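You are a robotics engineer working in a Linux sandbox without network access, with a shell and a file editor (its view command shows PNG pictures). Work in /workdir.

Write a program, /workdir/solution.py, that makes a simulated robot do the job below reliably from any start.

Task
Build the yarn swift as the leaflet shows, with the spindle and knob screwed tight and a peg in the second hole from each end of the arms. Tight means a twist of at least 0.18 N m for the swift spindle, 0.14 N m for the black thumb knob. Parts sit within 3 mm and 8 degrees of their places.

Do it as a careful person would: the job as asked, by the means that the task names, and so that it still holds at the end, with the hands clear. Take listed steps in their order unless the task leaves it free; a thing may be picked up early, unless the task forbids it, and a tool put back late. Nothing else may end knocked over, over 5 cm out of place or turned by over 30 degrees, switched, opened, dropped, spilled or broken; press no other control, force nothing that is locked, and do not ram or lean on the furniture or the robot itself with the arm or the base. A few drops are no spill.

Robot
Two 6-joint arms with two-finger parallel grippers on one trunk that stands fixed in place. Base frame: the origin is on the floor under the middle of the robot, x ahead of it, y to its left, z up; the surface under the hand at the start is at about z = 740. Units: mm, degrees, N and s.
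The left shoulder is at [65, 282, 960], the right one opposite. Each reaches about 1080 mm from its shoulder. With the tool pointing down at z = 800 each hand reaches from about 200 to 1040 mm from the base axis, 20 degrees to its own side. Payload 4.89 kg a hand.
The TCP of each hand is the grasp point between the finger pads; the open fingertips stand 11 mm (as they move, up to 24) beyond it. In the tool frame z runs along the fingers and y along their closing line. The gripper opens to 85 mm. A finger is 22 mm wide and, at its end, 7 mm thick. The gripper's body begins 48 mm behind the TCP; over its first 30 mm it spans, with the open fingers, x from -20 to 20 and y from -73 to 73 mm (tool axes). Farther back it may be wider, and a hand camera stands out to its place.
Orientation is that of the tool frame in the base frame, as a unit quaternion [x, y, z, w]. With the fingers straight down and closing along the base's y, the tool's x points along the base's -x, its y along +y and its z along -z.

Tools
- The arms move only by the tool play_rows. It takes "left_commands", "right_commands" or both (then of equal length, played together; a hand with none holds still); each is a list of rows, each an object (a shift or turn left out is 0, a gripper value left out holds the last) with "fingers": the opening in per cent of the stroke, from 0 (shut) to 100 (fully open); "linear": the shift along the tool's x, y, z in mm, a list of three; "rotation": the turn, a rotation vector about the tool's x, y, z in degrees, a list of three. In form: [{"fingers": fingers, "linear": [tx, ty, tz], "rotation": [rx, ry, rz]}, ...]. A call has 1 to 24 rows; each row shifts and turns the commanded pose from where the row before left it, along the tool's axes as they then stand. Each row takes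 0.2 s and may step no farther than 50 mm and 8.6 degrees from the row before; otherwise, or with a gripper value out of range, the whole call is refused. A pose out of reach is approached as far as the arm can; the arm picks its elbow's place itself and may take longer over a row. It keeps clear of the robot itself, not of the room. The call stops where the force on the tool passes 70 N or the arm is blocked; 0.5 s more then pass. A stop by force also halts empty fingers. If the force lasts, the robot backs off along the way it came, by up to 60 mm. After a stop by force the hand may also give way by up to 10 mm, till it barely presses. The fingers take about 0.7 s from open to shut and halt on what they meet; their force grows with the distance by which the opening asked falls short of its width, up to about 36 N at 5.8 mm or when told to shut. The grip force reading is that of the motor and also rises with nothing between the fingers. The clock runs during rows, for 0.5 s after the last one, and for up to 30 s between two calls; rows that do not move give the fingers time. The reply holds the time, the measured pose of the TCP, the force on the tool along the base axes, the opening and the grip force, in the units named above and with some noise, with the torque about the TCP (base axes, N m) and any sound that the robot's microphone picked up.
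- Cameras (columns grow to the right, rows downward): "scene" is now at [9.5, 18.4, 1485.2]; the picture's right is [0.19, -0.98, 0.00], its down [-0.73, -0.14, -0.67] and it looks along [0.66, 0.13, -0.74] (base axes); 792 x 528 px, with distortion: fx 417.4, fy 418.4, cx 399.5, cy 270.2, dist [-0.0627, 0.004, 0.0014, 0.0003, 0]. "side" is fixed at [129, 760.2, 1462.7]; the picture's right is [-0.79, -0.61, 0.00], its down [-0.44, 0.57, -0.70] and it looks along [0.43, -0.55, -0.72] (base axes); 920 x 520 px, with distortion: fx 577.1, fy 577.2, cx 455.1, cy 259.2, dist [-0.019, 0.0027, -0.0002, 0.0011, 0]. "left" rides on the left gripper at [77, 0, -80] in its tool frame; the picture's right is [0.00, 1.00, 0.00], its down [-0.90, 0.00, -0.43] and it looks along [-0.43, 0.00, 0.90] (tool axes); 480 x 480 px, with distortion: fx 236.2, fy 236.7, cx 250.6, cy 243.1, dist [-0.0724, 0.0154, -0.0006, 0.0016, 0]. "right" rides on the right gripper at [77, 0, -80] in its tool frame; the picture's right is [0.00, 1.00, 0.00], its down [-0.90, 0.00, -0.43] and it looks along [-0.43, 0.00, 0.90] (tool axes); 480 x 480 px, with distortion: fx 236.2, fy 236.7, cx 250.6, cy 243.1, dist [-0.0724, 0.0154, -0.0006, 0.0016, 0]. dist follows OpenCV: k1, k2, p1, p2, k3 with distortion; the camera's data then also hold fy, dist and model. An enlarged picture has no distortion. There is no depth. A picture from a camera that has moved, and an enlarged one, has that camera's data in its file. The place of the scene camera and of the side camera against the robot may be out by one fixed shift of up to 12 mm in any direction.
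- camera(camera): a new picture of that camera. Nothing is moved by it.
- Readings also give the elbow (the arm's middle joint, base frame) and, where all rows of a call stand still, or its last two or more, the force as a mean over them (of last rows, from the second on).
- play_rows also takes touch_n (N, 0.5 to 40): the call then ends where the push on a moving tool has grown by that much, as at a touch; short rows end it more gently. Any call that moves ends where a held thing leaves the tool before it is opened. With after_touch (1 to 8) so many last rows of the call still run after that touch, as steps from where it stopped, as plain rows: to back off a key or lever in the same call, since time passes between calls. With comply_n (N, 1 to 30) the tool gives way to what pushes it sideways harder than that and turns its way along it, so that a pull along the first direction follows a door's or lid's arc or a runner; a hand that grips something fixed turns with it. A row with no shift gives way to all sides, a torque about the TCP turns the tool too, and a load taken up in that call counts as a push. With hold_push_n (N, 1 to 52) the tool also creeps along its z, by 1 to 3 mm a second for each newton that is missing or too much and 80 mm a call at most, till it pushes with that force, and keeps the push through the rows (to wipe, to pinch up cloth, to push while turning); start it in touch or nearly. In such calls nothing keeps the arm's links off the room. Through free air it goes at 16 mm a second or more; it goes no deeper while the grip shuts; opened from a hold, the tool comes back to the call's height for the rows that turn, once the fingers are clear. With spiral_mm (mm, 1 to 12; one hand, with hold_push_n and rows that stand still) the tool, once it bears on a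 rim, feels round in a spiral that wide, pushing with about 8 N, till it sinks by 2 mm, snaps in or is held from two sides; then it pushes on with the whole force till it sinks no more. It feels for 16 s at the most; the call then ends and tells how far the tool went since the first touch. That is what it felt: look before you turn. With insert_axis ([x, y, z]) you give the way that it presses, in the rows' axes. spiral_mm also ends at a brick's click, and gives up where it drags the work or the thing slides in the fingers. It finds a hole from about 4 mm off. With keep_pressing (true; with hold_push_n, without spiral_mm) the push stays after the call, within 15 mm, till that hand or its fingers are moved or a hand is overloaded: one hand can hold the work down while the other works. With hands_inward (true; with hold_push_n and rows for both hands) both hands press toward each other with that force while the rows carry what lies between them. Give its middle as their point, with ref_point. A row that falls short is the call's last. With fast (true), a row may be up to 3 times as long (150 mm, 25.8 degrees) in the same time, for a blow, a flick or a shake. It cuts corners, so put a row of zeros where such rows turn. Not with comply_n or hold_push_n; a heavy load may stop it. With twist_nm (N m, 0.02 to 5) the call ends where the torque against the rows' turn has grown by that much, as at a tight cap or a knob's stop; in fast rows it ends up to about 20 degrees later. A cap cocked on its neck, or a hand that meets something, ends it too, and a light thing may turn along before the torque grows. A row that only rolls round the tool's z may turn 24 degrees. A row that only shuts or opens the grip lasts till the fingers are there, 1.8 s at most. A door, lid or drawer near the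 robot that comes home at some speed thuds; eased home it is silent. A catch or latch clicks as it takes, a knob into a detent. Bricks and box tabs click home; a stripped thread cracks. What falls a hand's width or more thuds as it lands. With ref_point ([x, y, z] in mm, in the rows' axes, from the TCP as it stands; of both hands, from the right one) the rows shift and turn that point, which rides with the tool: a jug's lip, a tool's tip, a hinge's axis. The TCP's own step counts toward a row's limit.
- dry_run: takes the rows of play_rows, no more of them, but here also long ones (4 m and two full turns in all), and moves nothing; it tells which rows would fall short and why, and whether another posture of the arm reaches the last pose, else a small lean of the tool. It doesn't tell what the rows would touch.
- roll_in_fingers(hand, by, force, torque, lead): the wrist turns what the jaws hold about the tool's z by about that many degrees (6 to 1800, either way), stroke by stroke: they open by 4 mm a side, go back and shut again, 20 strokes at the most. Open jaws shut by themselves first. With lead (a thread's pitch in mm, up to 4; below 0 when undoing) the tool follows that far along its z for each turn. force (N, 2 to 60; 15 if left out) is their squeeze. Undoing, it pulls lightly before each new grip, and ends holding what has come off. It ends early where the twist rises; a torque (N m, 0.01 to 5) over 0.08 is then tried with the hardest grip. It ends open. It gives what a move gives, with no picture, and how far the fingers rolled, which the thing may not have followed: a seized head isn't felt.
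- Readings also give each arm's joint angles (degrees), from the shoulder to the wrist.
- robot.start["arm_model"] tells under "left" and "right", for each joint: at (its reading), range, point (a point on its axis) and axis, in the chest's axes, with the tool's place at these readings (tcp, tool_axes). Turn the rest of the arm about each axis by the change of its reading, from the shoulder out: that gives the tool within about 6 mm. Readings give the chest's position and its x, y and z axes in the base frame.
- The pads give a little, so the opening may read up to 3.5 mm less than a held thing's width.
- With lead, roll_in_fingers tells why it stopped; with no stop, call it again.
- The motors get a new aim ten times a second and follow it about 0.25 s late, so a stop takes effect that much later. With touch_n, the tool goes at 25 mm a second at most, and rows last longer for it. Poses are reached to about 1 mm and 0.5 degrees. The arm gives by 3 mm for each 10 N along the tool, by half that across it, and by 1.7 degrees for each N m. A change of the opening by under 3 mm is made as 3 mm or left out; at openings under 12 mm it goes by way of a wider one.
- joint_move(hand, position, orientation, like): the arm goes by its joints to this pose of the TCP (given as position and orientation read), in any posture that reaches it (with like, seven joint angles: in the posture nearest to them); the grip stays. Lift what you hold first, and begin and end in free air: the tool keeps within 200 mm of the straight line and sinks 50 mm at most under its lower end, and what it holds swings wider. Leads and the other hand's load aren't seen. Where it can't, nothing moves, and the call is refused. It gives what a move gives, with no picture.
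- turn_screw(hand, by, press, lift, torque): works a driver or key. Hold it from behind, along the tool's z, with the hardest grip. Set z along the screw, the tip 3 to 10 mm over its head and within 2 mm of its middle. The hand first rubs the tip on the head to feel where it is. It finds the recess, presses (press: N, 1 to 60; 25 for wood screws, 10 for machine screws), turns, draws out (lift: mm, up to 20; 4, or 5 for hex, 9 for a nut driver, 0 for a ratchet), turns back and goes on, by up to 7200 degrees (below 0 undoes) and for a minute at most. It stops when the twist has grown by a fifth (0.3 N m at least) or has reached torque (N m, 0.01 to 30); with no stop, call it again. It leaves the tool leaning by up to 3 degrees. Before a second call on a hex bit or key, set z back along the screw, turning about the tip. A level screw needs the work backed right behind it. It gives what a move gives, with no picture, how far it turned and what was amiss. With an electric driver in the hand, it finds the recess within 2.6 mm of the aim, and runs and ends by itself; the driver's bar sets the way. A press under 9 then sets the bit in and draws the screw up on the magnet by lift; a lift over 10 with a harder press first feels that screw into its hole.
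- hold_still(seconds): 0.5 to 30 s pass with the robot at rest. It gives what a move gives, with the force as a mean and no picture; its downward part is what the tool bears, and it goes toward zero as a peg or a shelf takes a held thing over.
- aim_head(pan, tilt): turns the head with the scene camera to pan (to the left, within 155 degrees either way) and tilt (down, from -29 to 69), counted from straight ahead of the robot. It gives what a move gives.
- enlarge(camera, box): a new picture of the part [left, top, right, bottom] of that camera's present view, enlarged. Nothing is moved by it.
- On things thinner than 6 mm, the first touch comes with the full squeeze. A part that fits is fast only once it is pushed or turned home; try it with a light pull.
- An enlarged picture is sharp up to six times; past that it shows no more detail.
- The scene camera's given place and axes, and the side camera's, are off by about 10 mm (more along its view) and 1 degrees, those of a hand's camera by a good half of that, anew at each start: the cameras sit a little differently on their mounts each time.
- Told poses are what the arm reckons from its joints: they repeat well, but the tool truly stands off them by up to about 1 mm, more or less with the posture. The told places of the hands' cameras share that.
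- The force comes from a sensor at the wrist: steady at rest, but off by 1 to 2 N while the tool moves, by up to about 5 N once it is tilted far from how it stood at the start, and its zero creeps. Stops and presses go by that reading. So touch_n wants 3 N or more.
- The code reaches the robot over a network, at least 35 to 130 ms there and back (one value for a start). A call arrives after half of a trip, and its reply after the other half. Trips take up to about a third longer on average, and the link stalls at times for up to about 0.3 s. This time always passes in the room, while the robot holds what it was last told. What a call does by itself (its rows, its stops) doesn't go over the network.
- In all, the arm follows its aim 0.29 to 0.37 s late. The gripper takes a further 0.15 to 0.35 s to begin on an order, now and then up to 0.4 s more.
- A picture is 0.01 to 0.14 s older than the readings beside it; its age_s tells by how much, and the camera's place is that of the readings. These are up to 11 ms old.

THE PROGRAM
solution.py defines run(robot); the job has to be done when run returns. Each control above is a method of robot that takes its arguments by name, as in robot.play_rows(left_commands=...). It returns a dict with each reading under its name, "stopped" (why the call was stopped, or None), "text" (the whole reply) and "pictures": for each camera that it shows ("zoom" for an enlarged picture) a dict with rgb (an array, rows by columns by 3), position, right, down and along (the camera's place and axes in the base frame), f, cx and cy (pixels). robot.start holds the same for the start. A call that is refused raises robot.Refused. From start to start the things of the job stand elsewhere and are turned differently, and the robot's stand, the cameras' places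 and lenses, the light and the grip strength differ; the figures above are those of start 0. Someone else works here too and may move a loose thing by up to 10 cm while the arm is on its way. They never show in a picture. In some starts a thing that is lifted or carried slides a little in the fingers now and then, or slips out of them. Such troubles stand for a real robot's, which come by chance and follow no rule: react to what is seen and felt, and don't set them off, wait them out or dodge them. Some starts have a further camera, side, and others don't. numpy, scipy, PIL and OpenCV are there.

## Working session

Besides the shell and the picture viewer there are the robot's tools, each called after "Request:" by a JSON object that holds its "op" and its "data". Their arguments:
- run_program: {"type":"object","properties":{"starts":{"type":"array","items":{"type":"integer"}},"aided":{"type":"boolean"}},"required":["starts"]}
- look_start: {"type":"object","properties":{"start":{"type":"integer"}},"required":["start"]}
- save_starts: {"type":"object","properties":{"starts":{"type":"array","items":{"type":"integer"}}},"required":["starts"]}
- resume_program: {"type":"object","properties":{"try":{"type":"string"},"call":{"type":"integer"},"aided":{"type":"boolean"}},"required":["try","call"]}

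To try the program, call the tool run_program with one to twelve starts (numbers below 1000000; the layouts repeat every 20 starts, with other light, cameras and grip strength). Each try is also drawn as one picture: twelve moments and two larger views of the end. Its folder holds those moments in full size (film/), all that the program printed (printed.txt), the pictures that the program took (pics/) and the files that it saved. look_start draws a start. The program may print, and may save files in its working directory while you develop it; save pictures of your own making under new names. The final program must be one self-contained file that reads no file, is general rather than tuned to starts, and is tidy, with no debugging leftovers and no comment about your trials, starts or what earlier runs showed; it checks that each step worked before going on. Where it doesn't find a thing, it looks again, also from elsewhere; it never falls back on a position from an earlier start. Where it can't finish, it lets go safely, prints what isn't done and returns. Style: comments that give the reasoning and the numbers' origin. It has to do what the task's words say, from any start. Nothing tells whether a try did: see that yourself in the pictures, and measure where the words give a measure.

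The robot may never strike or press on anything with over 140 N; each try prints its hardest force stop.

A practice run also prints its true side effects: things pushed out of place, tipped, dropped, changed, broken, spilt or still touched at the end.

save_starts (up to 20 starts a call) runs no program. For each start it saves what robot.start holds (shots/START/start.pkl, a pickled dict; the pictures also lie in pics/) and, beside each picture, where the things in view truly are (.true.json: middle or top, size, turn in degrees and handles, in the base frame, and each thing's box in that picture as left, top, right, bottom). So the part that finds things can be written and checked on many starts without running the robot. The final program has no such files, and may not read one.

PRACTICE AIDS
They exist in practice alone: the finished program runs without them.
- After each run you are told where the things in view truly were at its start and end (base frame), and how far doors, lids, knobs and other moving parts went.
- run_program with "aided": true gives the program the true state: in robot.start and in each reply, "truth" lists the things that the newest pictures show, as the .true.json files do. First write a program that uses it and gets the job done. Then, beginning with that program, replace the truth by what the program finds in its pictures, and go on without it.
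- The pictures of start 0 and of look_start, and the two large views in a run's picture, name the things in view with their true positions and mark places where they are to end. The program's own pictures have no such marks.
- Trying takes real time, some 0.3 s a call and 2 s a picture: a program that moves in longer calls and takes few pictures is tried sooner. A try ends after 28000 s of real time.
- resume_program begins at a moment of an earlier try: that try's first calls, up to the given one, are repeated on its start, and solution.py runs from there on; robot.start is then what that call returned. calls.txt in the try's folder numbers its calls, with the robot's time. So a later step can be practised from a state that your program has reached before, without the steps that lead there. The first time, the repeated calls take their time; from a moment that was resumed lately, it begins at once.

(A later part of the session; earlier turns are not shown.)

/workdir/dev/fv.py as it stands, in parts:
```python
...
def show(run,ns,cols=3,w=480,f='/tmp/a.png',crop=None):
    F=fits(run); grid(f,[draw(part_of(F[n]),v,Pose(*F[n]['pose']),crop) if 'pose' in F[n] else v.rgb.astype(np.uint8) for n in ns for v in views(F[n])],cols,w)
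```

```bash
cd /workdir && for s in 114 119 103; do echo "=== $s"; grep -E '>>>|DROPPED|MOVED' runs/052_start$s/log.txt | cut -c1-170; done; cat dev/fv.py; cat dev/ed.py
```

```text
=== 114
  95.2 c56 >>> the notched foot slipped out of the fingers; starting this step again
 112.2 c70 >>> the notched foot is not in its place
 199.7 c125 >>> done: lay the notched foot
 237.4 c148 >>> the cross foot stopped 17 mm short; trying again
 262.9 c165 >>> done: fit the cross foot
 555.6 c333 >>> the spindle is tight at 0.43 N m
 555.6 c333 >>> done: screw in the spindle
 605.2 c365 >>> done: slide on the spacer
 640.4 c387 DROPPED nylon ring [582.7 -28.1 875.5] [0, 12.82090359054854, 0]
 640.4 c387 >>> the nylon ring was dropped; starting this step again
 651.0 c397 >>> the nylon ring is not in its place
 702.3 c430 >>> done: slide on the nylon ring
 760.6 c466 >>> done: slide on the pale arm
 794.4 c488 DROPPED dark arm [634.7 392.3 901.3] [0, 0, 0]
 794.4 c488 >>> the dark arm was dropped; starting this step again
 807.5 c498 >>> the dark arm is not in its place
 865.2 c532 >>> done: fit the dark arm
 915.6 c557 DROPPED brass washer [585.8  27.4 908.2] [0, 49.530028080167185, 0]
 915.6 c557 >>> the brass washer was dropped; starting this step again
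 930.0 c571 >>> done: slide on the washer
 990.3 c610 >>> the thumb knob is not in its place
1040.6 c641 >>> the thumb knob is not in its place
1061.4 c651 >>> the fingers missed the thumb knob; starting this step again
1069.1 c657 >>> the thumb knob is not in its place
1113.2 c677 >>> the right arm cannot reach its pose; starting this step again
1146.6 c695 >>> the right arm cannot reach its pose; starting this step again
1287.4 c775 >>> the thumb knob is not in its place
1336.0 c797 >>> the thumb knob lies so that it cannot be taken; starting this step again
1397.3 c822 >>> the thumb knob lies so that it cannot be taken; starting this step again
1405.5 c824 >>> stopped, because the thumb knob could not be fitted
1405.5 c824 >>> not done: screw on the knob; set the four pegs
=== 119
 182.6 c109 >>> done: lay the notched foot
 209.9 c125 >>> the cross foot slipped out of the fingers; starting this step again
 222.5 c135 >>> the cross foot is not in its place
 281.0 c169 >>> done: fit the cross foot
 534.5 c308 >>> the spindle is tight at 0.48 N m
 534.5 c308 >>> done: screw in the spindle
 570.9 c330 DROPPED spacer [ 604.5 -134.5  857.6] [0, -3.0147297687617147, 0]
 570.9 c330 >>> the spacer was dropped; starting this step again
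 582.3 c340 >>> the spacer is not in its place
 700.1 c396 >>> the spacer is no longer where it was seen; starting this step again
 864.4 c480 >>> done: slide on the spacer
 916.7 c515 >>> done: slide on the nylon ring
 973.9 c549 >>> done: slide on the pale arm
1023.2 c582 >>> done: fit the dark arm
1088.2 c615 DROPPED brass washer [ 738.  -340.2  870.4] [0, 1.5598967679118836, 0]
1088.2 c615 >>> the brass washer was dropped; starting this step again
1101.3 c625 >>> the brass washer is not in its place
1167.1 c666 >>> done: slide on the washer
1205.2 c688 DROPPED thumb knob [531.3 -39.  918.3] [0, 4.309426278194607, 0]
1205.2 c688 >>> the thumb knob was dropped; starting this step again
1223.5 c704 >>> the thumb knob is not in its place
1301.3 c741 >>> the thumb knob is no longer where it was seen; starting this step again
1334.5 c757 >>> the thumb knob is no longer where it was seen; starting this step again
1384.6 c783 >>> the thumb knob slipped out of the fingers; starting this step again
1409.7 c795 >>> the thumb knob is no longer where it was seen; starting this step again
1433.9 c807 >>> the thumb knob is no longer where it was seen; starting this step again
1457.6 c819 >>> the thumb knob is no longer where it was seen; starting this step again
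1481.7 c831 >>> the thumb knob is no longer where it was seen; starting this step again
1486.4 c833 >>> stopped, because the thumb knob could not be fitted
1486.4 c833 >>> not done: screw on the knob; set the four pegs
=== 103
 162.0 c99 >>> done: lay the notched foot
 198.6 c121 DROPPED cross foot [555.5 386.6 903.3] [np.float64(48.855151730637864), 0, 0]
 198.6 c121 >>> the cross foot was dropped; starting this step again
 210.2 c131 >>> the cross foot is not in its place
 259.3 c161 >>> done: fit the cross foot
 527.8 c319 >>> the spindle is tight at 0.43 N m
 527.8 c319 >>> done: screw in the spindle
 582.6 c355 >>> done: slide on the spacer
 617.6 c376 DROPPED nylon ring [454.8  55.8 913.6] [0, -0.6785681227356761, 0]
 617.6 c376 >>> the nylon ring was dropped; starting this step again
 628.0 c386 >>> the nylon ring is not in its place
 688.4 c423 >>> done: slide on the nylon ring
 724.0 c444 DROPPED pale arm [570.8 412.3 849.5] [0, 0, 0]
 724.0 c444 >>> the pale arm was dropped; starting this step again
 737.0 c454 >>> the pale arm is not in its place
 793.2 c485 >>> done: slide on the pale arm
 831.7 c508 DROPPED dark arm [523.6 307.6 990.6] [np.float64(-48.43360119835127), 0, 0]
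 831.7 c508 >>> the dark arm was dropped; starting this step again
 842.2 c518 >>> the dark arm is not in its place
 887.5 c536   MOVED 0 [ 61.3 -51.4   0. ]
 990.2 c593 >>> done: fit the dark arm
1034.6 c616 DROPPED brass washer [566.7  44.8 892. ] [0, -23.241140577262563, 0]
1034.6 c616 >>> the brass washer was dropped; starting this step again
1045.0 c626 >>> the brass washer is not in its place
1076.0 c643 >>> the fingers missed the brass washer; starting this step again
1116.6 c665 >>> the fingers missed the brass washer; starting this step again
1153.1 c684 >>> the fingers missed the brass washer; starting this step again
1206.3 c703   MOVED 0 [-17.4  98.5   0. ]
1276.2 c744 >>> done: slide on the washer
1291.5 c754 >>> the thumb knob is no longer where it was seen; starting this step again
1331.7 c776 DROPPED thumb knob [507.9  75.9 887.6] [0, 30.921029044117233, 0]
1331.7 c776 >>> the thumb knob was dropped; starting this step again
1343.8 c786 >>> the thumb knob is not in its place
1426.7 c827 >>> the thumb knob is no longer where it was seen; starting this step again
1449.8 c839 >>> the thumb knob is no longer where it was seen; starting this step again
1473.9 c851 >>> the thumb knob is no longer where it was seen; starting this step again
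1515.1 c871 >>> the thumb knob is no longer where it was seen; starting this step again
1547.5 c887 >>> the thumb knob is no longer where it was seen; starting this step again
2029.7 c1125 >>> the thumb knob is tight at 0.36 N m
2029.7 c1125 >>> done: screw on the knob
2072.2 c1155 DROPPED peg [658.5 162.4 958.6] [0, -4.728647530823259, 0]
2072.2 c1155 >>> the peg was dropped; starting this step again
2092.8 c1173 >>> the peg is not in its place
2370.0 c1362 DROPPED peg [744.2 106.8 940. ] [0, 6.86113791134143, 0]
2370.0 c1362 >>> the peg was dropped; starting this step again
2586.3 c1494 >>> the place for the peg cannot be made out; starting this step again
2642.6 c1524 >>> a peg has come out of its hole
2649.8 c1531 >>> a peg has come out of its hole
2668.9 c1540 >>> a peg has come out of its hole
2683.6 c1548 >>> the peg is not in its place
2757.5 c1595 >>> the right arm cannot reach its pose; starting this step again
2995.6 c1741 DROPPED peg [569.7 390.3 932.3] [0, -11.233360422582404, 0]
2995.6 c1741 >>> the peg was dropped; starting this step again
3547.8 c2092   MOVED -32.01967671009744 0
3570.8 c2109 >>> a peg has come out of its hole
3577.8 c2116 >>> a peg has come out of its hole
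3644.8 c2156 DROPPED peg [409.  245.2 974.4] [0, -9.4502353294473, 0]
3644.8 c2156 >>> the peg was dropped; starting this step again
3755.2 c2213 >>> the peg is no longer where it was seen; starting this step again
3914.0 c2302 >>> the peg catches in its hole; trying again
3932.1 c2320 >>> the peg catches in its hole; trying again
4259.4 c2540 >>> stopped, because the peg is nowhere to be seen
4259.4 c2540 >>> not done: set the four pegs
from vt import *
import re
np.set_printoptions(precision=1,suppress=True,linewidth=160)
def fits(run):
    out={}; import glob
    for fn in sorted(glob.glob(f'/workdir/runs/{run}/fits*.pkl')):
        f=open(fn,'rb')
        while True:
            try: d=pickle.load(f)
            except Exception: break
            out[d['n']]=d
    for l in open(f'/workdir/runs/{run}/log.txt'):
        m=re.search(r'fit#(\d+).*ERR \[(.*?)\] tilt (\d+)',l)
        if m and int(m[1]) in out: out[int(m[1])]['err']=np.array([float(x) for x in m[2].split()]); out[int(m[1])]['ttilt']=int(m[3])
    return out
def views(d):
    V=[View(dict(raw,rgb=cv2.imdecode(png,1)),mount) for raw,mount,call,png in d['views']]
    for v,c in zip(V,d.get('cams',[])): v.camera=Pose(*c)
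    return V
def part_of(d): return eval(d['part'])
def centre(d): return Pose(*d['pose']).points(Z*part_of(d).height/2)-d['err']
def show(run,ns,cols=3,w=480,f='/tmp/a.png',crop=None):
    F=fits(run); grid(f,[draw(part_of(F[n]),v,Pose(*F[n]['pose']),crop) if 'pose' in F[n] else v.rgb.astype(np.uint8) for n in ns for v in views(F[n])],cols,w)
def sub(fn,a,b):
    s=open(fn).read(); assert s.count(a)==1,(fn,a,s.count(a)); open(fn,'w').write(s.replace(a,b))
def between(fn,a,b,new):
    s=open(fn).read(); i=s.index(a); j=s.index(b,i); open(fn,'w').write(s[:i]+new+s[j:])
A,P,V,H,B,J,D=['/workdir/src/'+f+'.py' for f in ('a_head','b_parts','c_vision','d_hand','e_bench','f_job','z_debug')]
```

```bash
cd /workdir && awk '$1>=905 && $1<=1065' runs/052_start114/log.txt | grep -v 'spot' | cut -c1-190 | head -70
```

```text
 915.6 c557 DROPPED brass washer [585.8  27.4 908.2] [0, 49.530028080167185, 0]
 915.6 c557 >>> the brass washer was dropped; starting this step again
 921.6 c563   fit#116 is_seated brass washer q 0.13 [556.2  49.1 834.8] tilt 0.0 yaw 0.0 d [-0.1 -0.7  2.8] | ERR [-14.8   9.1   6.3] tilt 0
 923.9 c565   fit#117 check brass washer q 0.24 [563.6  42.  829. ] tilt 0.0 yaw 0.0 d [ 7.4 -7.7  0. ] | ERR [-7.4  2.   0.5] tilt 0
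 926.0 c567   fit#118 check brass washer q 0.66 [570.8  39.7 829. ] tilt 0.0 yaw 0.0 d [ 14.5 -10.    0. ] | ERR [-0.2 -0.3  0.5] tilt 0
 930.0 c571   fit#119 is_seated brass washer q 0.62 [570.6  39.5 828.8] tilt 0.0 yaw 0.0 d [-0.2 -0.3 -3.2] | ERR [-0.4 -0.5  0.3] tilt 0
 930.0 c571 >>> done: slide on the washer
 934.0 c574   survey#120 right [ 603.8 -260.2 1069.1]
 939.4 c578   fit#121 measure_loose thumb knob q 0.59 [ 531.1 -343.   744.8] tilt 0.4 yaw -0.5 d [ 1.9  0.2 -0.6] | ERR [ 0.1 -0.  -1.2] tilt 0
 939.4 c578   fit#122 measure_loose thumb knob q 0.60 [ 531.1 -343.1  744.8] tilt 0.0 yaw 0.0 d [1.9 0.2 1.8] | ERR [ 0.1 -0.1 -1.2] tilt 0
 939.4 c578   fit#123 measure_loose thumb knob q 0.60 [ 531.1 -343.   744.8] tilt 0.4 yaw -0.0 d [0.1 0.1 0. ] | ERR [ 0.1 -0.  -1.2] tilt 0
 939.4 c578   grasp right thumb knob [ 531.1 -343.1  746. ] tilt 0.0 yaw -0.0 tool yaw -0 pitch 0 open 46 room 8.0
 944.3 c581   fit#124 pick thumb knob q 0.65 [ 530.5 -342.8  746. ] tilt 0.0 yaw -0.0 d [-0.5  0.3  0. ] | ERR [-0.5  0.2  0. ] tilt 0
 951.0 c585   shut w 30.0 [ 529.8 -342.1  774. ]
 959.3 c590   fit#125 measure_grip thumb knob q 0.48 [547.   78.5 873.4] tilt 0.3 yaw 119.7 d [-1.1  0.5 -1.8] | ERR [ 0.   0.4 -1.6] tilt 0
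 959.3 c590   held [-1.8 -0.1 29.8] axis [0.7 0.1]
 959.3 c591   fit#126 check brass washer q 0.54 [570.8  39.7 829. ] tilt 0.0 yaw 0.0 d [0.2 0.2 0. ] | ERR [-0.2 -0.3  0.5] tilt 0
 959.3 c592   fit#127 aim rod's tip q 0.47 [572.1  38.  850. ] tilt 0.0 yaw 0.0 d [ 1.3 -1.7  0. ] | ERR [ 16.1 -11. ]
 967.6 c597        land off [-0.17  0.12  0.08] calls 4
 969.9 c598        lower 847.5 off [ 0.2  0.3 -0.5]  [ 0.8  0.  -1. ]
 971.0 c599        lower 845.5 off [ 0.3 -0.6 -0. ]  [ 0.9 -0.1 -1. ]
 978.7 c601        r {'twist_nm': 0.3}  p [572.7  39.2 873.8] yaw -119.9 F [-0.7 -1.3  4.8] Tz 0.03 w 29.7
 990.3 c610   fit#128 is_seated thumb knob q 0.57 [572.2  38.2 838.1] tilt 0.0 yaw 0.0 d [  1.4  -1.5 -10.5] | ERR [-0.8 -0.8  0.1] tilt 0
 990.3 c610 >>> the thumb knob is not in its place
 992.5 c611        feel [ 0.9  0.1 -1. ]
 992.5 c611   grasp right thumb knob [572.2  38.2 838.1] tilt 0.0 yaw 0.0 tool yaw -0 pitch 0 open 46 room 7.3
 996.3 c614   fit#129 pick thumb knob q 0.59 [572.1  38.5 838.1] tilt 0.0 yaw 0.0 d [-0.1  0.3  0. ] | ERR [-0.9 -0.5  0.1] tilt 0
1005.0 c619   shut w 30.0 [571.7  38.2 865.4]
1008.5 c621        feel [ 0.6  0.1 -1.7]
1012.8 c623   fit#130 measure_grip thumb knob q 0.47 [548.2  80.2 873.1] tilt 0.1 yaw 119.9 d [-0.3  1.1 -1.8] | ERR [ 0.2  0.2 -0.9] tilt 0
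1012.8 c623   held [-1.5  0.  29.1] axis [ 0.3 -0. ]
1012.8 c624   fit#131 check brass washer q 0.54 [571.9  41.2 829. ] tilt 0.0 yaw 0.0 d [1.1 1.5 0. ] | ERR [-0.1  0.2  0.5] tilt 0
1012.8 c625   fit#132 aim rod's tip q 0.47 [573.1  39.5 850. ] tilt 0.0 yaw 0.0 d [ 1.2 -1.7  0. ] | ERR [ 16.1 -11.5]
1018.1 c628        land off [ 0.23  0.   -0.39] calls 2
1020.4 c629        lower 847.5 off [ 0.3  0.2 -0.3]  [ 0.9  0.2 -0.8]
1021.6 c630        lower 845.5 off [ 0.5  0.3 -0.7]  [ 0.9  0.4 -0.7]
1029.3 c632        r {'twist_nm': 0.3}  p [573.9  40.5 873.8] yaw -120.1 F [-0.6 -0.7  5.8] Tz 0.04 w 30.0
1040.6 c641   fit#133 is_seated thumb knob q 0.52 [574.9  43.7 837.7] tilt 0.0 yaw 0.0 d [  3.    2.4 -11. ] | ERR [-0.1 -0.3 -0.3] tilt 0
1040.6 c641 >>> the thumb knob is not in its place
1043.0 c642        feel [ 1.1  0.5 -1. ]
1043.0 c642   grasp right thumb knob [574.9  43.7 837.7] tilt 0.0 yaw 0.0 tool yaw 60 pitch 0 open 46 room 0.9
1047.7 c645   fit#134 pick thumb knob q 0.52 [574.9  43.5 837.7] tilt 0.0 yaw 0.0 d [ 0.  -0.1  0. ] | ERR [-0.1 -0.5 -0.3] tilt 0
1058.7 c649   shut w 36.9 [576.6  47.3 865. ]
1061.4 c651 >>> the fingers missed the thumb knob; starting this step again
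```

```bash
cd /workdir && awk '$1>=1205 && $1<=1412' runs/052_start119/log.txt | grep -v 'spot' | grep -vE 'measure_loose.*q 0\.[0-2]' | cut -c1-190 | head -90
```

```text
1205.2 c688 DROPPED thumb knob [531.3 -39.  918.3] [0, 4.309426278194607, 0]
1205.2 c688 >>> the thumb knob was dropped; starting this step again
1212.8 c694   fit#217 is_seated thumb knob q 0.19 [596.4 102.8 839.1] tilt 0.0 yaw 0.0 d [ -4.2   0.2 -10.4] | ERR [ -3.6 169.8  94.1] tilt 90
1215.2 c696   fit#218 check thumb knob q 0.33 [598.   99.4 846.5] tilt 0.0 yaw 0.0 d [-2.6 -3.2  0. ] | ERR [ -2.  166.4 101.5] tilt 90
1217.2 c698   fit#219 check thumb knob q 0.37 [598.   99.4 846.5] tilt 0.0 yaw 0.0 d [-2.6 -3.2  0. ] | ERR [ -2.  166.4 101.5] tilt 90
1221.2 c702   fit#220 is_seated thumb knob q 0.21 [595.9 102.8 838.5] tilt 0.0 yaw 0.0 d [ -2.1   3.5 -11. ] | ERR [ -4.1 169.8  93.5] tilt 90
1223.5 c704   fit#221 check thumb knob q 0.33 [597.7  99.  846.5] tilt 0.0 yaw 0.0 d [-0.2 -0.3  0. ] | ERR [ -2.3 166.  101.5] tilt 90
1223.5 c704 >>> the thumb knob is not in its place
1226.8 c707   survey#222 right [ 531.8  -39.1 1070. ]
1243.4 c715   fit#243 measure_loose thumb knob q 0.42 [609.7 -63.1 754.4] tilt 90.5 yaw -159.6 d [ 4.  -0.9  1.3] | ERR [ 0.3  0.4 -0.7] tilt 90
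1243.4 c715   fit#247 measure_loose thumb knob q 0.32 [575.3 -71.2 741.6] tilt 92.9 yaw 24.4 d [-13.7   2.  -11.4] | ERR [-15.6  -0.1 -13.9] tilt 90
1243.4 c715   grasp right thumb knob [609.7 -63.1 754.4] tilt 90.5 yaw -159.6 tool yaw 20 pitch 0 open 46 room 8.0
1243.4 c715   grasp left thumb knob [609.7 -63.1 754.4] tilt 90.5 yaw -159.6 tool yaw 20 pitch 0 open 46 room 8.0
1252.7 c718   survey#249 right [ 566.7 -230.3 1069.8]
1252.7 c718   clear place [ 566. -230.  746.]
1258.1 c721   fit#250 pick thumb knob q 0.57 [609.8 -63.  754.4] tilt 90.5 yaw -159.9 d [0.2 0.  0. ] | ERR [ 0.5  0.5 -0.7] tilt 90
1265.2 c725   shut w 29.9 [600.3 -66.2 770.6]
1276.1 c729        r {'touch_n': 4} STOP p [ 566.  -230.4  776.6] yaw 89.7 F [-0.9 -0.5  2.2] Tz 0.02 w 29.9
1284.8 c734   survey#251 right [ 564.7 -230.  1069.7]
1291.5 c738   fit#252 measure_loose thumb knob q 0.34 [ 551.5 -231.1  753.7] tilt 16.6 yaw -0.6 d [ 3.1  0.5 -6.7] | ERR [-18.4   1.3   2.3] tilt 90
1291.5 c738   fit#254 measure_loose thumb knob q 0.33 [ 569.8 -231.2  742.9] tilt 19.9 yaw -0.1 d [ 5.2 -0.5  0.2] | ERR [-0.6  0.7 -8.7] tilt 90
1291.5 c738   fit#255 measure_loose thumb knob q 0.37 [ 553.1 -229.1  744.8] tilt 12.2 yaw -1.3 d [  3.4   0.5 -15.9] | ERR [-15.9   2.2  -6.5] tilt 90
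1291.5 c738   fit#256 measure_loose thumb knob q 0.37 [ 553.1 -229.1  744.8] tilt 12.2 yaw -1.3 d [  3.4   0.4 -15.9] | ERR [-15.9   2.2  -6.4] tilt 90
1291.5 c738   grasp right thumb knob [ 553.1 -229.1  744.8] tilt 12.2 yaw -1.3 tool yaw 19 pitch -2 open 46 room 8.0
1301.3 c741   fit#266 pick thumb knob q 0.31 [ 552.2 -226.4  744.8] tilt 12.2 yaw -1.3 d [-0.9  2.7  0. ] | ERR [-16.8   4.9  -6.4] tilt 90
1301.3 c741 >>> the thumb knob is no longer where it was seen; starting this step again
1309.1 c746   survey#267 right [ 565.3 -230.4 1070.3]
1324.6 c754   fit#280 measure_loose thumb knob q 0.34 [ 551.  -230.7  753.8] tilt 15.9 yaw 1.1 d [ 2.  -2.  -4.5] | ERR [-18.7   1.8   2.4] tilt 90
1324.6 c754   fit#283 measure_loose thumb knob q 0.36 [ 552.3 -229.3  744. ] tilt 9.9 yaw 0.8 d [  1.8   1.  -14.6] | ERR [-16.3   2.3  -7.2] tilt 90
1324.6 c754   fit#284 measure_loose thumb knob q 0.37 [ 552.5 -229.9  744.7] tilt 10.9 yaw 0.9 d [  2.    0.4 -13.8] | ERR [-16.4   2.   -6.4] tilt 90
1324.6 c754   fit#288 measure_loose thumb knob q 0.31 [ 550.3 -218.3  754.1] tilt 74.5 yaw -90.1 d [  0.8   0.4 -14.3] | ERR [-16.7   4.   -4.3] tilt 90
1324.6 c754   grasp right thumb knob [ 552.5 -229.9  744.7] tilt 10.9 yaw 0.9 tool yaw 1 pitch -1 open 46 room 8.0
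1334.5 c757   fit#294 pick thumb knob q 0.26 [ 557.2 -225.9  744.7] tilt 10.9 yaw 0.9 d [4.7 4.  0. ] | ERR [-11.7   6.   -6.4] tilt 90
1334.5 c757 >>> the thumb knob is no longer where it was seen; starting this step again
1342.2 c762   survey#295 right [ 565.8 -230.6 1070.3]
1357.6 c770   fit#311 measure_loose thumb knob q 0.32 [ 568.6 -234.5  745.4] tilt 22.7 yaw 1.9 d [  3.2  -3.6 -19.4] | ERR [-1.2  0.1 -6.4] tilt 90
1357.6 c770   fit#312 measure_loose thumb knob q 0.35 [ 568.1 -230.8  746.8] tilt 16.7 yaw 1.5 d [  2.7   0.1 -18. ] | ERR [-1.7  1.8 -4.6] tilt 90
1357.6 c770   fit#316 measure_loose thumb knob q 0.37 [ 566.5 -220.9  762.8] tilt 92.6 yaw -89.5 d [  5.   -1.5 -11.5] | ERR [-0.4  1.1  1.4] tilt 90
1357.6 c770   grasp right thumb knob [ 566.5 -220.9  762.8] tilt 92.6 yaw -89.5 tool yaw -89 pitch 0 open 46 room 8.0
1357.6 c770   grasp left thumb knob [ 566.5 -220.9  762.8] tilt 92.6 yaw -89.5 tool yaw -89 pitch 0 open 46 room 8.0
1366.4 c773   survey#321 right [ 567.2 -230.8 1070.5]
1366.4 c773   clear place [ 622. -178.  746.]
1372.9 c776   fit#322 pick thumb knob q 0.46 [ 566.6 -221.1  762.8] tilt 92.6 yaw -89.2 d [ 0.1 -0.3  0. ] | ERR [-0.3  0.9  1.4] tilt 90
1383.1 c782   shut w 29.9 [ 566.3 -231.4  779.5]
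1384.6 c783   STOPPED stopped in row 5 (right hand): the held thing left the tool; the commanded pose is now the measured one
1384.6 c783 >>> the thumb knob slipped out of the fingers; starting this step again
1393.7 c788   survey#323 right [ 567.3 -231.2 1070.2]
1400.1 c792   fit#324 measure_loose thumb knob q 0.31 [ 570.7 -228.9  755.3] tilt 16.2 yaw -0.4 d [ 1.7 -0.2 -7.2] | ERR [-18.1   1.3   3.9] tilt 90
1400.1 c792   fit#327 measure_loose thumb knob q 0.35 [ 572.9 -227.6  745.2] tilt 13.6 yaw -0.8 d [  2.2   0.1 -17.4] | ERR [-15.4   1.9  -6. ] tilt 90
1400.1 c792   fit#328 measure_loose thumb knob q 0.35 [ 572.8 -227.6  745.2] tilt 13.5 yaw -0.8 d [  2.2   0.1 -17.4] | ERR [-15.4   1.9  -6. ] tilt 90
1400.1 c792   grasp right thumb knob [ 572.8 -227.6  745.2] tilt 13.5 yaw -0.8 tool yaw 10 pitch -4 open 46 room 8.0
1409.7 c795   fit#338 pick thumb knob q 0.28 [ 572.5 -223.9  745.2] tilt 13.5 yaw -0.8 d [-0.3  3.7  0. ] | ERR [-15.8   5.6  -6. ] tilt 90
1409.7 c795 >>> the thumb knob is no longer where it was seen; starting this step again
```

```bash
cd /workdir/dev && awk '$1>=1284 && $1<=1292' ../runs/052_start119/log.txt | cut -c1-190; python3 -c "
from fv import *
show('052_start119',[255,316,243],cols=4,w=400)"; cat ml1.py; cat vt.py
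```

```text
1284.8 c734     spot peg 800 ['0.20@754,-127', '0.20@680,-275', '0.16@714,-283']
1284.8 c734     spot thumb knob 753 ['0.32@551,-228', '0.22@718,-279', '0.21@659,-279', '0.18@736,-206', '0.17@619,-277']
1284.8 c734   survey#251 right [ 564.7 -230.  1069.7]
1284.8 c734     spot thumb knob lying ['0.29@621,-274', '0.24@704,-121', '0.21@732,-269', '0.16@541,-236', '0.15@657,-272']
1284.8 c734     spot thumb knob 775 ['0.36@548,-232', '0.22@713,-278']
1284.8 c734     spot thumb knob 805 ['0.30@543,-228', '0.27@700,-275']
1284.8 c734     spot thumb knob 835 ['0.32@541,-227', '0.26@685,-271']
1291.5 c738   fit#252 measure_loose thumb knob q 0.34 [ 551.5 -231.1  753.7] tilt 16.6 yaw -0.6 d [ 3.1  0.5 -6.7] | ERR [-18.4   1.3   2.3] tilt 90
1291.5 c738   fit#253 measure_loose thumb knob q 0.29 [ 564.6 -230.8  742.7] tilt 0.0 yaw 0.0 d [16.2  0.8 -0.3] | ERR [-2.4  1.2 -8.3] tilt 90
1291.5 c738   fit#254 measure_loose thumb knob q 0.33 [ 569.8 -231.2  742.9] tilt 19.9 yaw -0.1 d [ 5.2 -0.5  0.2] | ERR [-0.6  0.7 -8.7] tilt 90
1291.5 c738   fit#255 measure_loose thumb knob q 0.37 [ 553.1 -229.1  744.8] tilt 12.2 yaw -1.3 d [  3.4   0.5 -15.9] | ERR [-15.9   2.2  -6.5] tilt 90
1291.5 c738   fit#256 measure_loose thumb knob q 0.37 [ 553.1 -229.1  744.8] tilt 12.2 yaw -1.3 d [  3.4   0.4 -15.9] | ERR [-15.9   2.2  -6.4] tilt 90
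1291.5 c738   fit#257 measure_loose thumb knob q 0.28 [ 551.1 -218.5  754.5] tilt 67.2 yaw -97.0 d [ -3.    4.8 -15.9] | ERR [-17.    4.3  -2.7] tilt 90
1291.5 c738   fit#258 measure_loose thumb knob q 0.29 [ 549.8 -218.6  755.7] tilt 74.5 yaw -89.0 d [  3.2   3.1 -14.7] | ERR [-17.    3.8  -2.7] tilt 90
1291.5 c738   fit#259 measure_loose thumb knob q 0.27 [ 545.1 -230.6  770. ] tilt 127.6 yaw -9.9 d [ 4.9 -4.9 -0.3] | ERR [-14.1  -0.    2.9] tilt 90
1291.5 c738   fit#260 measure_loose thumb knob q 0.29 [ 534.  -231.5  767.1] tilt 81.8 yaw 3.3 d [-4.5  1.7 -3.2] | ERR [-23.1   1.    7.5] tilt 90
1291.5 c738   fit#261 measure_loose thumb knob q 0.27 [ 548.  -243.   757.2] tilt 75.3 yaw 83.5 d [  5.5  -3.3 -13.1] | ERR [-17.9  -1.4  -1.2] tilt 90
1291.5 c738   fit#262 measure_loose thumb knob q 0.28 [ 550.5 -243.1  756.7] tilt 79.5 yaw 93.7 d [  0.5  -1.7 -13.6] | ERR [-17.1  -1.3  -2.5] tilt 90
1291.5 c738   fit#263 measure_loose thumb knob q 0.28 [ 561.  -232.4  760.7] tilt 53.2 yaw 171.5 d [ 4.5  4.9 -9.6] | ERR [-13.9   0.8   5.7] tilt 90
1291.5 c738   fit#264 measure_loose thumb knob q 0.26 [ 558.7 -231.7  763.9] tilt 68.5 yaw 176.6 d [ 0.5 -1.8 -6.4] | ERR [-17.5   0.9   6.6] tilt 90
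1291.5 c738   fit#265 measure_loose knob's bore q 0.19 [ 547.9 -230.7  764.5] tilt 167.8 yaw 19.2 d [-1.2 -0.2  0.2] 
1291.5 c738   grasp right thumb knob [ 553.1 -229.1  744.8] tilt 12.2 yaw -1.3 tool yaw 19 pitch -2 open 46 room 8.0
from fv import *
import glob
from multiprocessing import Pool
cv2.setNumThreads(1)
def job(run):
    out=[]; F=fits(run)
    for n,d in sorted(F.items()):
        if d['who']=='measure_loose' and d['part'] in('KNOB','SPACER','RING','WASHER') and tuple(d['spread'])==(12,12,8,30,30,0) and 'err' in d:
            part=part_of(d); c=centre(d); g=Pose(*d['guess'])
            if np.linalg.norm(middle(part,g).p-c)>30 or d['ttilt']>40: continue
            V=views(d); e=lambda p:np.linalg.norm(middle(part,p).p-c)
            a=fit(part,V,g,(22,22,8,30,30,0),effort=20000)
            l=fit(part,V,g,(24,24,6,0,0,0),effort=6000)
            b=fit(part,V,l[0],(12,12,8,30,30,0),effort=5000)
            out.append((run,n,d['part'],e(g),d['ttilt'],np.linalg.norm(d['err']),d['q'],e(a[0]),a[1],e(b[0]),b[1]))
    return out
runs=[r.split('/')[-1] for r in sorted(glob.glob('/workdir/runs/0[45]*'))]
with Pool(4) as p: R=sum(p.map(job,runs),[])
print(len(R))
for r in R:
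    if max(r[5],r[7],r[9])>1.8 or r[3]>9: print('%s #%d %s guess %.0f tilt %d | old %.1f q%.2f | wide %.1f q%.2f | two %.1f q%.2f'%r)
for k in ('KNOB','SPACER','RING','WASHER'): print(k,np.round(np.percentile([r[10] for r in R if r[2]==k and r[9]<1.8],[0,5,50]),2).tolist())
import sys,time,pickle,os
from ds import *
exec(''.join(open('/workdir/src/'+f).read() for f in ('a_head.py','b_parts.py','c_vision.py','d_hand.py','e_bench.py')))
KEY={'notched':NOTCHED_FOOT,'cross':CROSS_FOOT,'pale':PALE_ARM,'dark':DARK_ARM,'spacer':SPACER,'ring':RING,'washer':WASHER,'knob':KNOB,'spindle':SPINDLE,'peg':PEG}
def truth(T,k): return [t for t in T if k+' ' in t['name']+' ']
def tpose(t,part): return upright(np.array(t['centre'])-Z*part.height/2,t['yaw'])
def draw(part,view,pose,crop=None):
    im=view.rgb.astype(np.uint8).copy(); s=2; im=cv2.resize(im,None,fx=s,fy=s,interpolation=cv2.INTER_CUBIC)
    o=visible_outline(part,view,pose); ax=pose.R[None]
    if part.round: ax=facing(view,pose.p[None],ax)
    u,v=view.place(o[:,:3],pose.p[None],ax); m,_=edge_match(part,o,view,pose.p[None],pose.R[None],(0.6,))
    for a,b,c in zip(u[0],v[0],m[0]): cv2.circle(im,(int((a+.5)*s*16-8),int((b+.5)*s*16-8)),28,(0,255,0) if c>.5 else (255,0,0),-1,cv2.LINE_AA,4)
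    if crop:
        cu,cv=(u.min()+u.max())/2*s,(v.min()+v.max())/2*s; r=max(np.ptp(u),np.ptp(v))*s*0.65
        im=cv2.getRectSubPix(im,(int(2*r),int(2*r)),(float(cu),float(cv)))
    return im
def mounts(s):
    return pickle.load(open('/tmp/mounts.pkl','rb'))[s]
```

View /tmp/a.png

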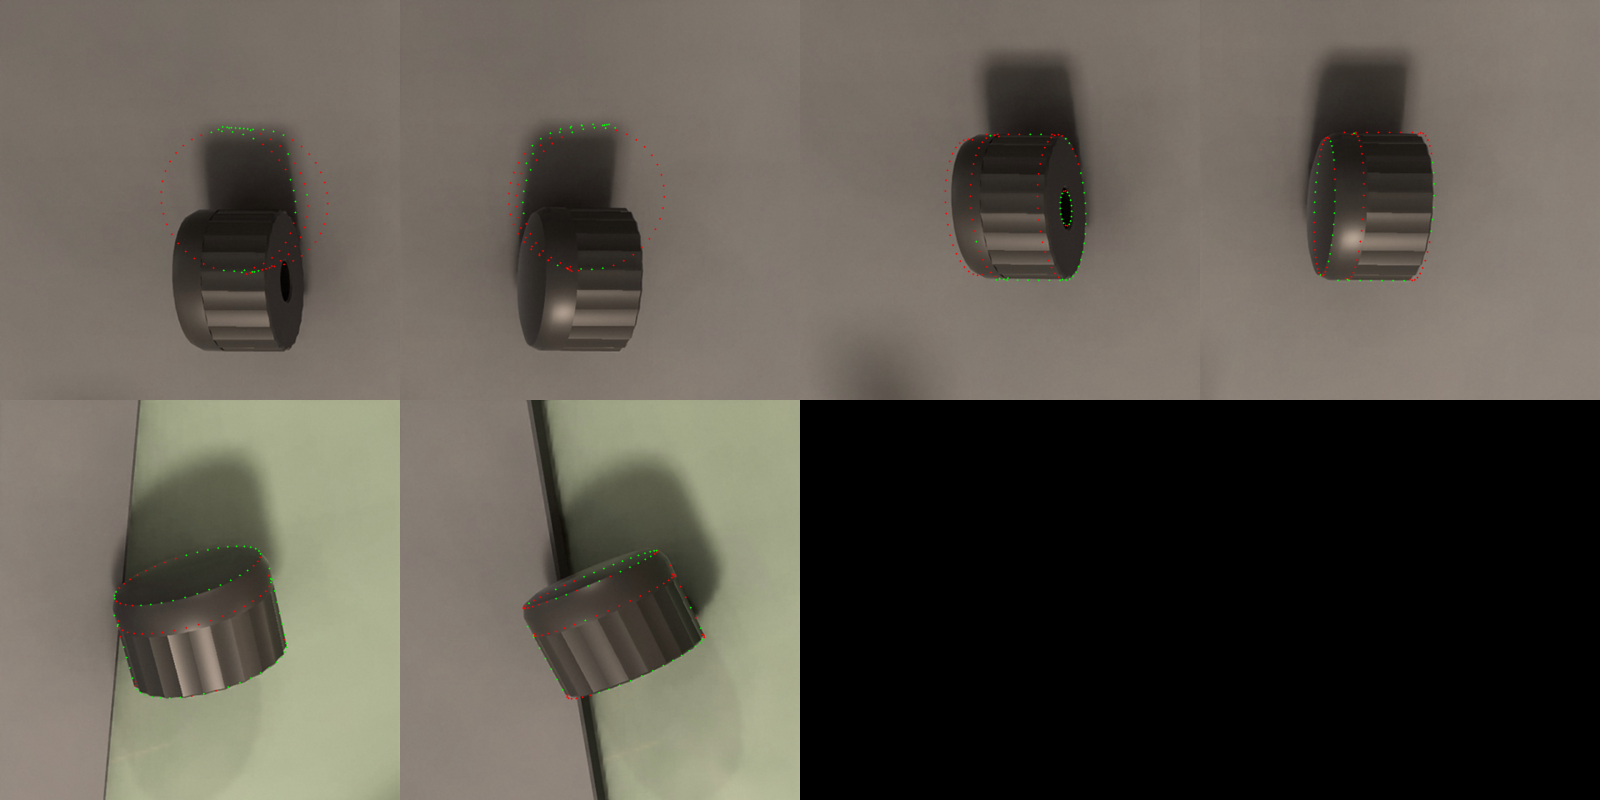

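```bash
cd /workdir && awk '$1>=2370 && $1<=2690' runs/052_start103/log.txt | grep -v 'spot' | grep -vE 'measure_loose.*q 0\.[0-2]' | cut -c1-175 | head -120
```

```text
2370.0 c1362 DROPPED peg [744.2 106.8 940. ] [0, 6.86113791134143, 0]
2370.0 c1362 >>> the peg was dropped; starting this step again
2374.9 c1367   survey#764 right [ 709.2   80.3 1069.4]
2409.8 c1388   survey#771 right [626.7 212.4 999.8]
2413.8 c1391   survey#772 right [ 588.9  134.6 1070.2]
2436.2 c1407   survey#785 right [ 598.5 -250.2 1179.7]
2452.4 c1416   fit#787 measure_loose peg q 0.31 [660.   53.8 740.2] tilt 80.8 yaw 64.1 d [  0.3   2.  -12.2] | ERR [ -5.2 -15.1  -0.3] tilt 89
2452.4 c1416   fit#788 measure_loose peg q 0.69 [710.5 163.5 747.6] tilt 89.0 yaw -114.2 d [ 6.6 15.3 -4.9] | ERR [ 0.8 -0.9 -0.5] tilt 89
2452.4 c1416   fit#789 measure_loose peg q 0.32 [657.6  55.1 746.5] tilt 88.1 yaw 62.0 d [-2.1  3.2 -6. ] | ERR [ -5.5 -14.1  -0.7] tilt 89
2452.4 c1416   fit#790 measure_loose peg q 0.69 [710.5 163.5 747.6] tilt 89.0 yaw -114.1 d [ 6.6 15.3 -4.9] | ERR [ 0.8 -0.9 -0.5] tilt 89
2452.4 c1416   no grasp right peg [710.5 163.5 747.6] tilt 89.0 yaw -114.2
2452.4 c1416   grasp left peg [710.5 163.5 747.6] tilt 89.0 yaw -114.2 tool yaw 66 pitch 30 open 31.5 room 5.7
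2452.4 c1416   grasp left dark arm [569.7 233.8 811. ] tilt 0.0 yaw 36.7 tool yaw 37 pitch 0 open 46 room 3.0
2452.4 c1416   grasp right dark arm [569.7 233.8 811. ] tilt 0.0 yaw 36.7 tool yaw 37 pitch 0 open 46 room 3.0
2459.5 c1419   survey#791 right [ 419.8  -17.3 1069.9]
2459.5 c1419   clear place [454. -82. 746.]
2470.5 c1424   fit#792 pick peg q 0.61 [710.5 163.5 747.6] tilt 89.0 yaw -114.4 d [0. 0. 0.] | ERR [ 0.6 -0.8 -0.5] tilt 89
2476.8 c1428   shut w 15.5 [702.2 144.4 768.2]
2481.8 c1430   TEXT ['heard: thud']
2492.4 c1434        l {'touch_n': 4} STOP p [453.8 -50.4 774.3] yaw 90.3 F [-2.1 -0.2  0.5] Tz 0.21 w 15.5
2511.4 c1443   survey#793 right [ 453.4  -50.3 1069.9]
2516.9 c1447   fit#794 measure_loose peg q 0.39 [ 456.3 -134.7  755.2] tilt 91.7 yaw 92.5 d [1.3 0.6 1.9] | ERR [-0.  -0.7 -0.5] tilt 89
2516.9 c1447   fit#795 measure_loose peg q 0.77 [454.2 -29.1 752.7] tilt 88.4 yaw -90.1 d [ 2.4  0.3 -0.6] | ERR [ 0.1 -1.   0.1] tilt 89
2516.9 c1447   fit#796 measure_loose peg q 0.39 [ 456.3 -134.7  755.1] tilt 91.7 yaw 92.5 d [1.4 0.6 1.9] | ERR [ 0.  -0.7 -0.5] tilt 89
2516.9 c1447   fit#797 measure_loose peg q 0.78 [454.2 -29.1 752.7] tilt 88.5 yaw -90.1 d [ 2.4  0.3 -0.5] | ERR [ 0.1 -1.   0.1] tilt 89
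2516.9 c1447   grasp right peg [454.2 -29.1 752.7] tilt 88.5 yaw -90.1 tool yaw -90 pitch 52 open 31.5 room 8.0
2524.2 c1450   fit#798 pick peg q 0.84 [453.5 -29.  752.7] tilt 88.5 yaw -89.9 d [-0.6  0.   0. ] | ERR [-0.3 -1.   0.1] tilt 89
2533.3 c1456   shut w 14.4 [ 454.  -106.7  769.8]
2545.5 c1462   fit#799 <genexpr> peg q 0.53 [468.3 157.1 898.7] tilt 0.3 yaw 0.0 d [0.2 0.1 2. ] | ERR [ 0.6 -0.7 -0.3] tilt 1
2545.5 c1462   fit#800 <genexpr> peg q 0.27 [470.9 157.2 890.6] tilt 1.7 yaw 0.0 d [ 2.8  0.1 26.9] | ERR [ 1.3 -0.8 -8.5] tilt 1
2547.5 c1464   fit#801 aim peg hole q 0.19 [473.1 163.3 829. ] tilt 0.0 yaw 0.0 d [6. 6. 0.] | ERR [ 30.4 -24.9]
2555.9 c1468   fit#802 check dark arm q 0.20 [572.2 241.7 811. ] tilt 0.0 yaw 34.1 d [2.4 7.8 0. ] | ERR [9.2 9.7 0. ] tilt 0 dyaw 14.1
2558.1 c1470   fit#803 check dark arm q 0.63 [563.3 230.4 811. ] tilt 0.0 yaw 19.8 d [-6.5 -3.4  0. ] | ERR [ 0.3 -1.6  0. ] tilt 0 dyaw -0.2
2561.0 c1472   fit#804 <genexpr> peg q 0.52 [443.4 186.7 899.4] tilt 0.1 yaw 0.4 d [0.4 0.2 2. ] | ERR [ 0.4 -0.2  0.4] tilt 1
2561.0 c1472   fit#805 <genexpr> peg q 0.27 [440.7 187.1 888.7] tilt 1.8 yaw 0.4 d [-2.3  0.6 24.3] | ERR [ -0.7  -0.4 -10.4] tilt 1
2563.0 c1474   fit#806 aim peg hole q 0.75 [443.1 187.9 829. ] tilt 0.0 yaw 0.0 d [0.2 0.9 0. ] | ERR [ 0.3 -0.3]
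2563.0 c1475   fit#807 watch peg hole q 0.67 [442.2 189.5 828.6] tilt 0.0 yaw 0.0 d [-0.9  1.6 -0.4] | ERR [-0.5  1.3]
2563.0 c1475   fit#808 watch peg q 0.14 [447.5 187.3 843. ] tilt 2.1 yaw 0.4 d [  4.3   0.  -10.4] | ERR [  6.4  -0.7 -11. ] tilt 1
2563.0 c1475   held [34.4  0.  71.7] axis [-34.1  -0. ]
2567.6 c1478   fit#809 check dark arm q 0.51 [563.3 230.8 811. ] tilt 0.0 yaw 19.9 d [0.  0.4 0. ] | ERR [ 0.3 -1.2  0. ] tilt 0 dyaw -0.1
2570.4 c1480   fit#810 <genexpr> peg q 0.52 [442.9 187.5 899.2] tilt 0.2 yaw 0.6 d [ 0.4 -0.1  2.5] | ERR [ 0.  -0.7  0.2] tilt 1
2570.4 c1480   fit#811 <genexpr> peg q 0.26 [441.8 187.3 887.5] tilt 0.9 yaw 0.6 d [-0.7 -0.5 23.7] | ERR [ -0.4  -0.5 -11.5] tilt 1
2572.4 c1482   fit#812 aim peg hole q 0.75 [443.2 187.8 829. ] tilt 0.0 yaw 0.0 d [0.2 0.4 0. ] | ERR [ 0.4 -0.5]
2572.4 c1483   fit#813 watch peg hole q 0.67 [442.2 189.4 828.5] tilt 0.0 yaw 0.0 d [-0.9  1.7 -0.5] | ERR [-0.5  1.2]
2572.4 c1483   fit#814 watch peg q 0.14 [446.9 186.8 842.9] tilt 2.6 yaw -0.1 d [  3.8  -0.1 -10.7] | ERR [  6.3  -1.  -11.2] tilt 1
2572.4 c1483   held [34.4  0.  71.7] axis [-34.1  -0. ]
2576.9 c1486   fit#815 check dark arm q 0.49 [563.2 231.1 811. ] tilt 0.0 yaw 19.8 d [-0.1  0.2  0. ] | ERR [ 0.2 -0.9  0. ] tilt 0 dyaw -0.2
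2579.7 c1488   fit#816 <genexpr> peg q 0.52 [441.8 187.  900.4] tilt 0.2 yaw 0.5 d [0.4 0.2 2.1] | ERR [-0.  -0.   0.4] tilt 1
2579.7 c1488   fit#817 <genexpr> peg q 0.28 [439.4 186.9 889.8] tilt 1.6 yaw 0.5 d [-1.9  0.1 24.6] | ERR [ -1.2  -0.  -10.2] tilt 1
2581.7 c1490   fit#818 aim peg hole q 0.75 [443.1 187.8 829. ] tilt 0.0 yaw 0.0 d [0.3 0.  0. ] | ERR [ 0.4 -0.5]
2581.7 c1491   fit#819 watch peg hole q 0.67 [442.2 189.4 828.6] tilt 0.0 yaw 0.0 d [-0.9  1.6 -0.4] | ERR [-0.5  1.1]
2581.7 c1491   fit#820 watch peg q 0.14 [446.5 188.2 844.1] tilt 2.7 yaw -0.0 d [ 2.9  0.  -9.3] | ERR [ 5. -1. -9.] tilt 1
2581.7 c1491   held [34.4  0.  71.7] axis [-34.1  -0. ]
2586.3 c1494   fit#821 check dark arm q 0.49 [563.5 231.  811. ] tilt 0.0 yaw 19.8 d [ 0.3 -0.1  0. ] | ERR [ 0.5 -1.   0. ] tilt 0 dyaw -0.2
2586.3 c1494 >>> the place for the peg cannot be made out; starting this step again
2597.7 c1498        r {'touch_n': 4} STOP p [ 453.8 -106.3  770. ] yaw -89.6 F [-0.6  1.2  0.1] Tz -0.05 w 14.4
2609.9 c1505   fit#822 peg_is_in peg q 0.17 [439.9 191.1 807.3] tilt 5.6 yaw -2.0 d [-2.3  1.9 -5.2] | ERR [-134.3 -207.8  106.1] tilt 92
2621.2 c1510   fit#823 peg_is_in peg q 0.12 [439.4 179.8 817.9] tilt 11.0 yaw 0.4 d [-3.6 -7.8  4.9] | ERR [-120.2 -222.9  116. ] tilt 92
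2624.1 c1512   fit#824 check dark arm q 0.44 [563.6 230.6 811. ] tilt 0.0 yaw 19.7 d [ 0.1 -0.4  0. ] | ERR [ 0.6 -1.4  0. ] tilt 0 dyaw -0.3
2624.1 c1514   fit#825 check dark arm q 0.43 [563.7 230.7 811. ] tilt 0.0 yaw 19.7 d [0. 0. 0.] | ERR [ 0.7 -1.3  0. ] tilt 0 dyaw -0.3
2624.1 c1515   fit#826 check pale arm q 0.62 [563.4 230.5 811. ] tilt 0.0 yaw -71.0 d [-0.3 -0.2  0. ] | ERR [ 0.4 -1.5  0. ] tilt 0 dyaw 0.0
2636.4 c1520   fit#827 peg_is_in peg q 0.19 [683.9 274.5 814.5] tilt 3.5 yaw 1.2 d [ 0.8 -0.7  1.9] | ERR [ -3.9   8.5 118.4] tilt 89
2642.6 c1524   fit#828 peg_is_in peg q 0.11 [684.2 265.5 814.2] tilt 9.5 yaw -0.4 d [ 0.3 -8.1  1.2] | ERR [  0.2   4.8 117.5] tilt 89
2642.6 c1524 >>> a peg has come out of its hole
2646.5 c1527   fit#829 peg_is_in peg q 0.07 [519.5 348.8 824.9] tilt 0.5 yaw 0.2 d [-1.3 -4.3 12.3] | ERR [-49.  -50.2 123.9] tilt 92
2649.8 c1531   fit#830 peg_is_in peg q 0.08 [515.9 359.2 814.1] tilt 15.4 yaw -1.0 d [-5.8  7.8  1.1] | ERR [-64.3 -48.4 111.2] tilt 92
2649.8 c1531 >>> a peg has come out of its hole
2658.7 c1535   fit#831 peg_is_in peg q 0.16 [599.6 109.4 817.3] tilt 3.9 yaw -1.4 d [-4.7 -1.7  4.7] | ERR [ -95.  -156.5  121.1] tilt 89
2668.9 c1540   fit#832 peg_is_in peg q 0.09 [599.2 102.4 813.6] tilt 4.8 yaw 0.1 d [-5.9 -7.   0.6] | ERR [ -95.3 -160.8  117.5] tilt 89
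2668.9 c1540 >>> a peg has come out of its hole
2675.2 c1543   fit#833 peg_is_in peg q 0.14 [446.8 191.2 806.3] tilt 0.4 yaw 0.1 d [ 4.8  2.2 -6.3] | ERR [-121.9 -207.8  105.3] tilt 92
2683.6 c1548   fit#834 peg_is_in peg q 0.07 [440.7 180.  822.3] tilt 12.5 yaw 0.4 d [-2.2 -7.3  9.3] | ERR [-117.6 -222.8  120.1] tilt 92
2683.6 c1548 >>> the peg is not in its place
2687.7 c1551   survey#835 right [ 562.2  228.2 1069.6]
```

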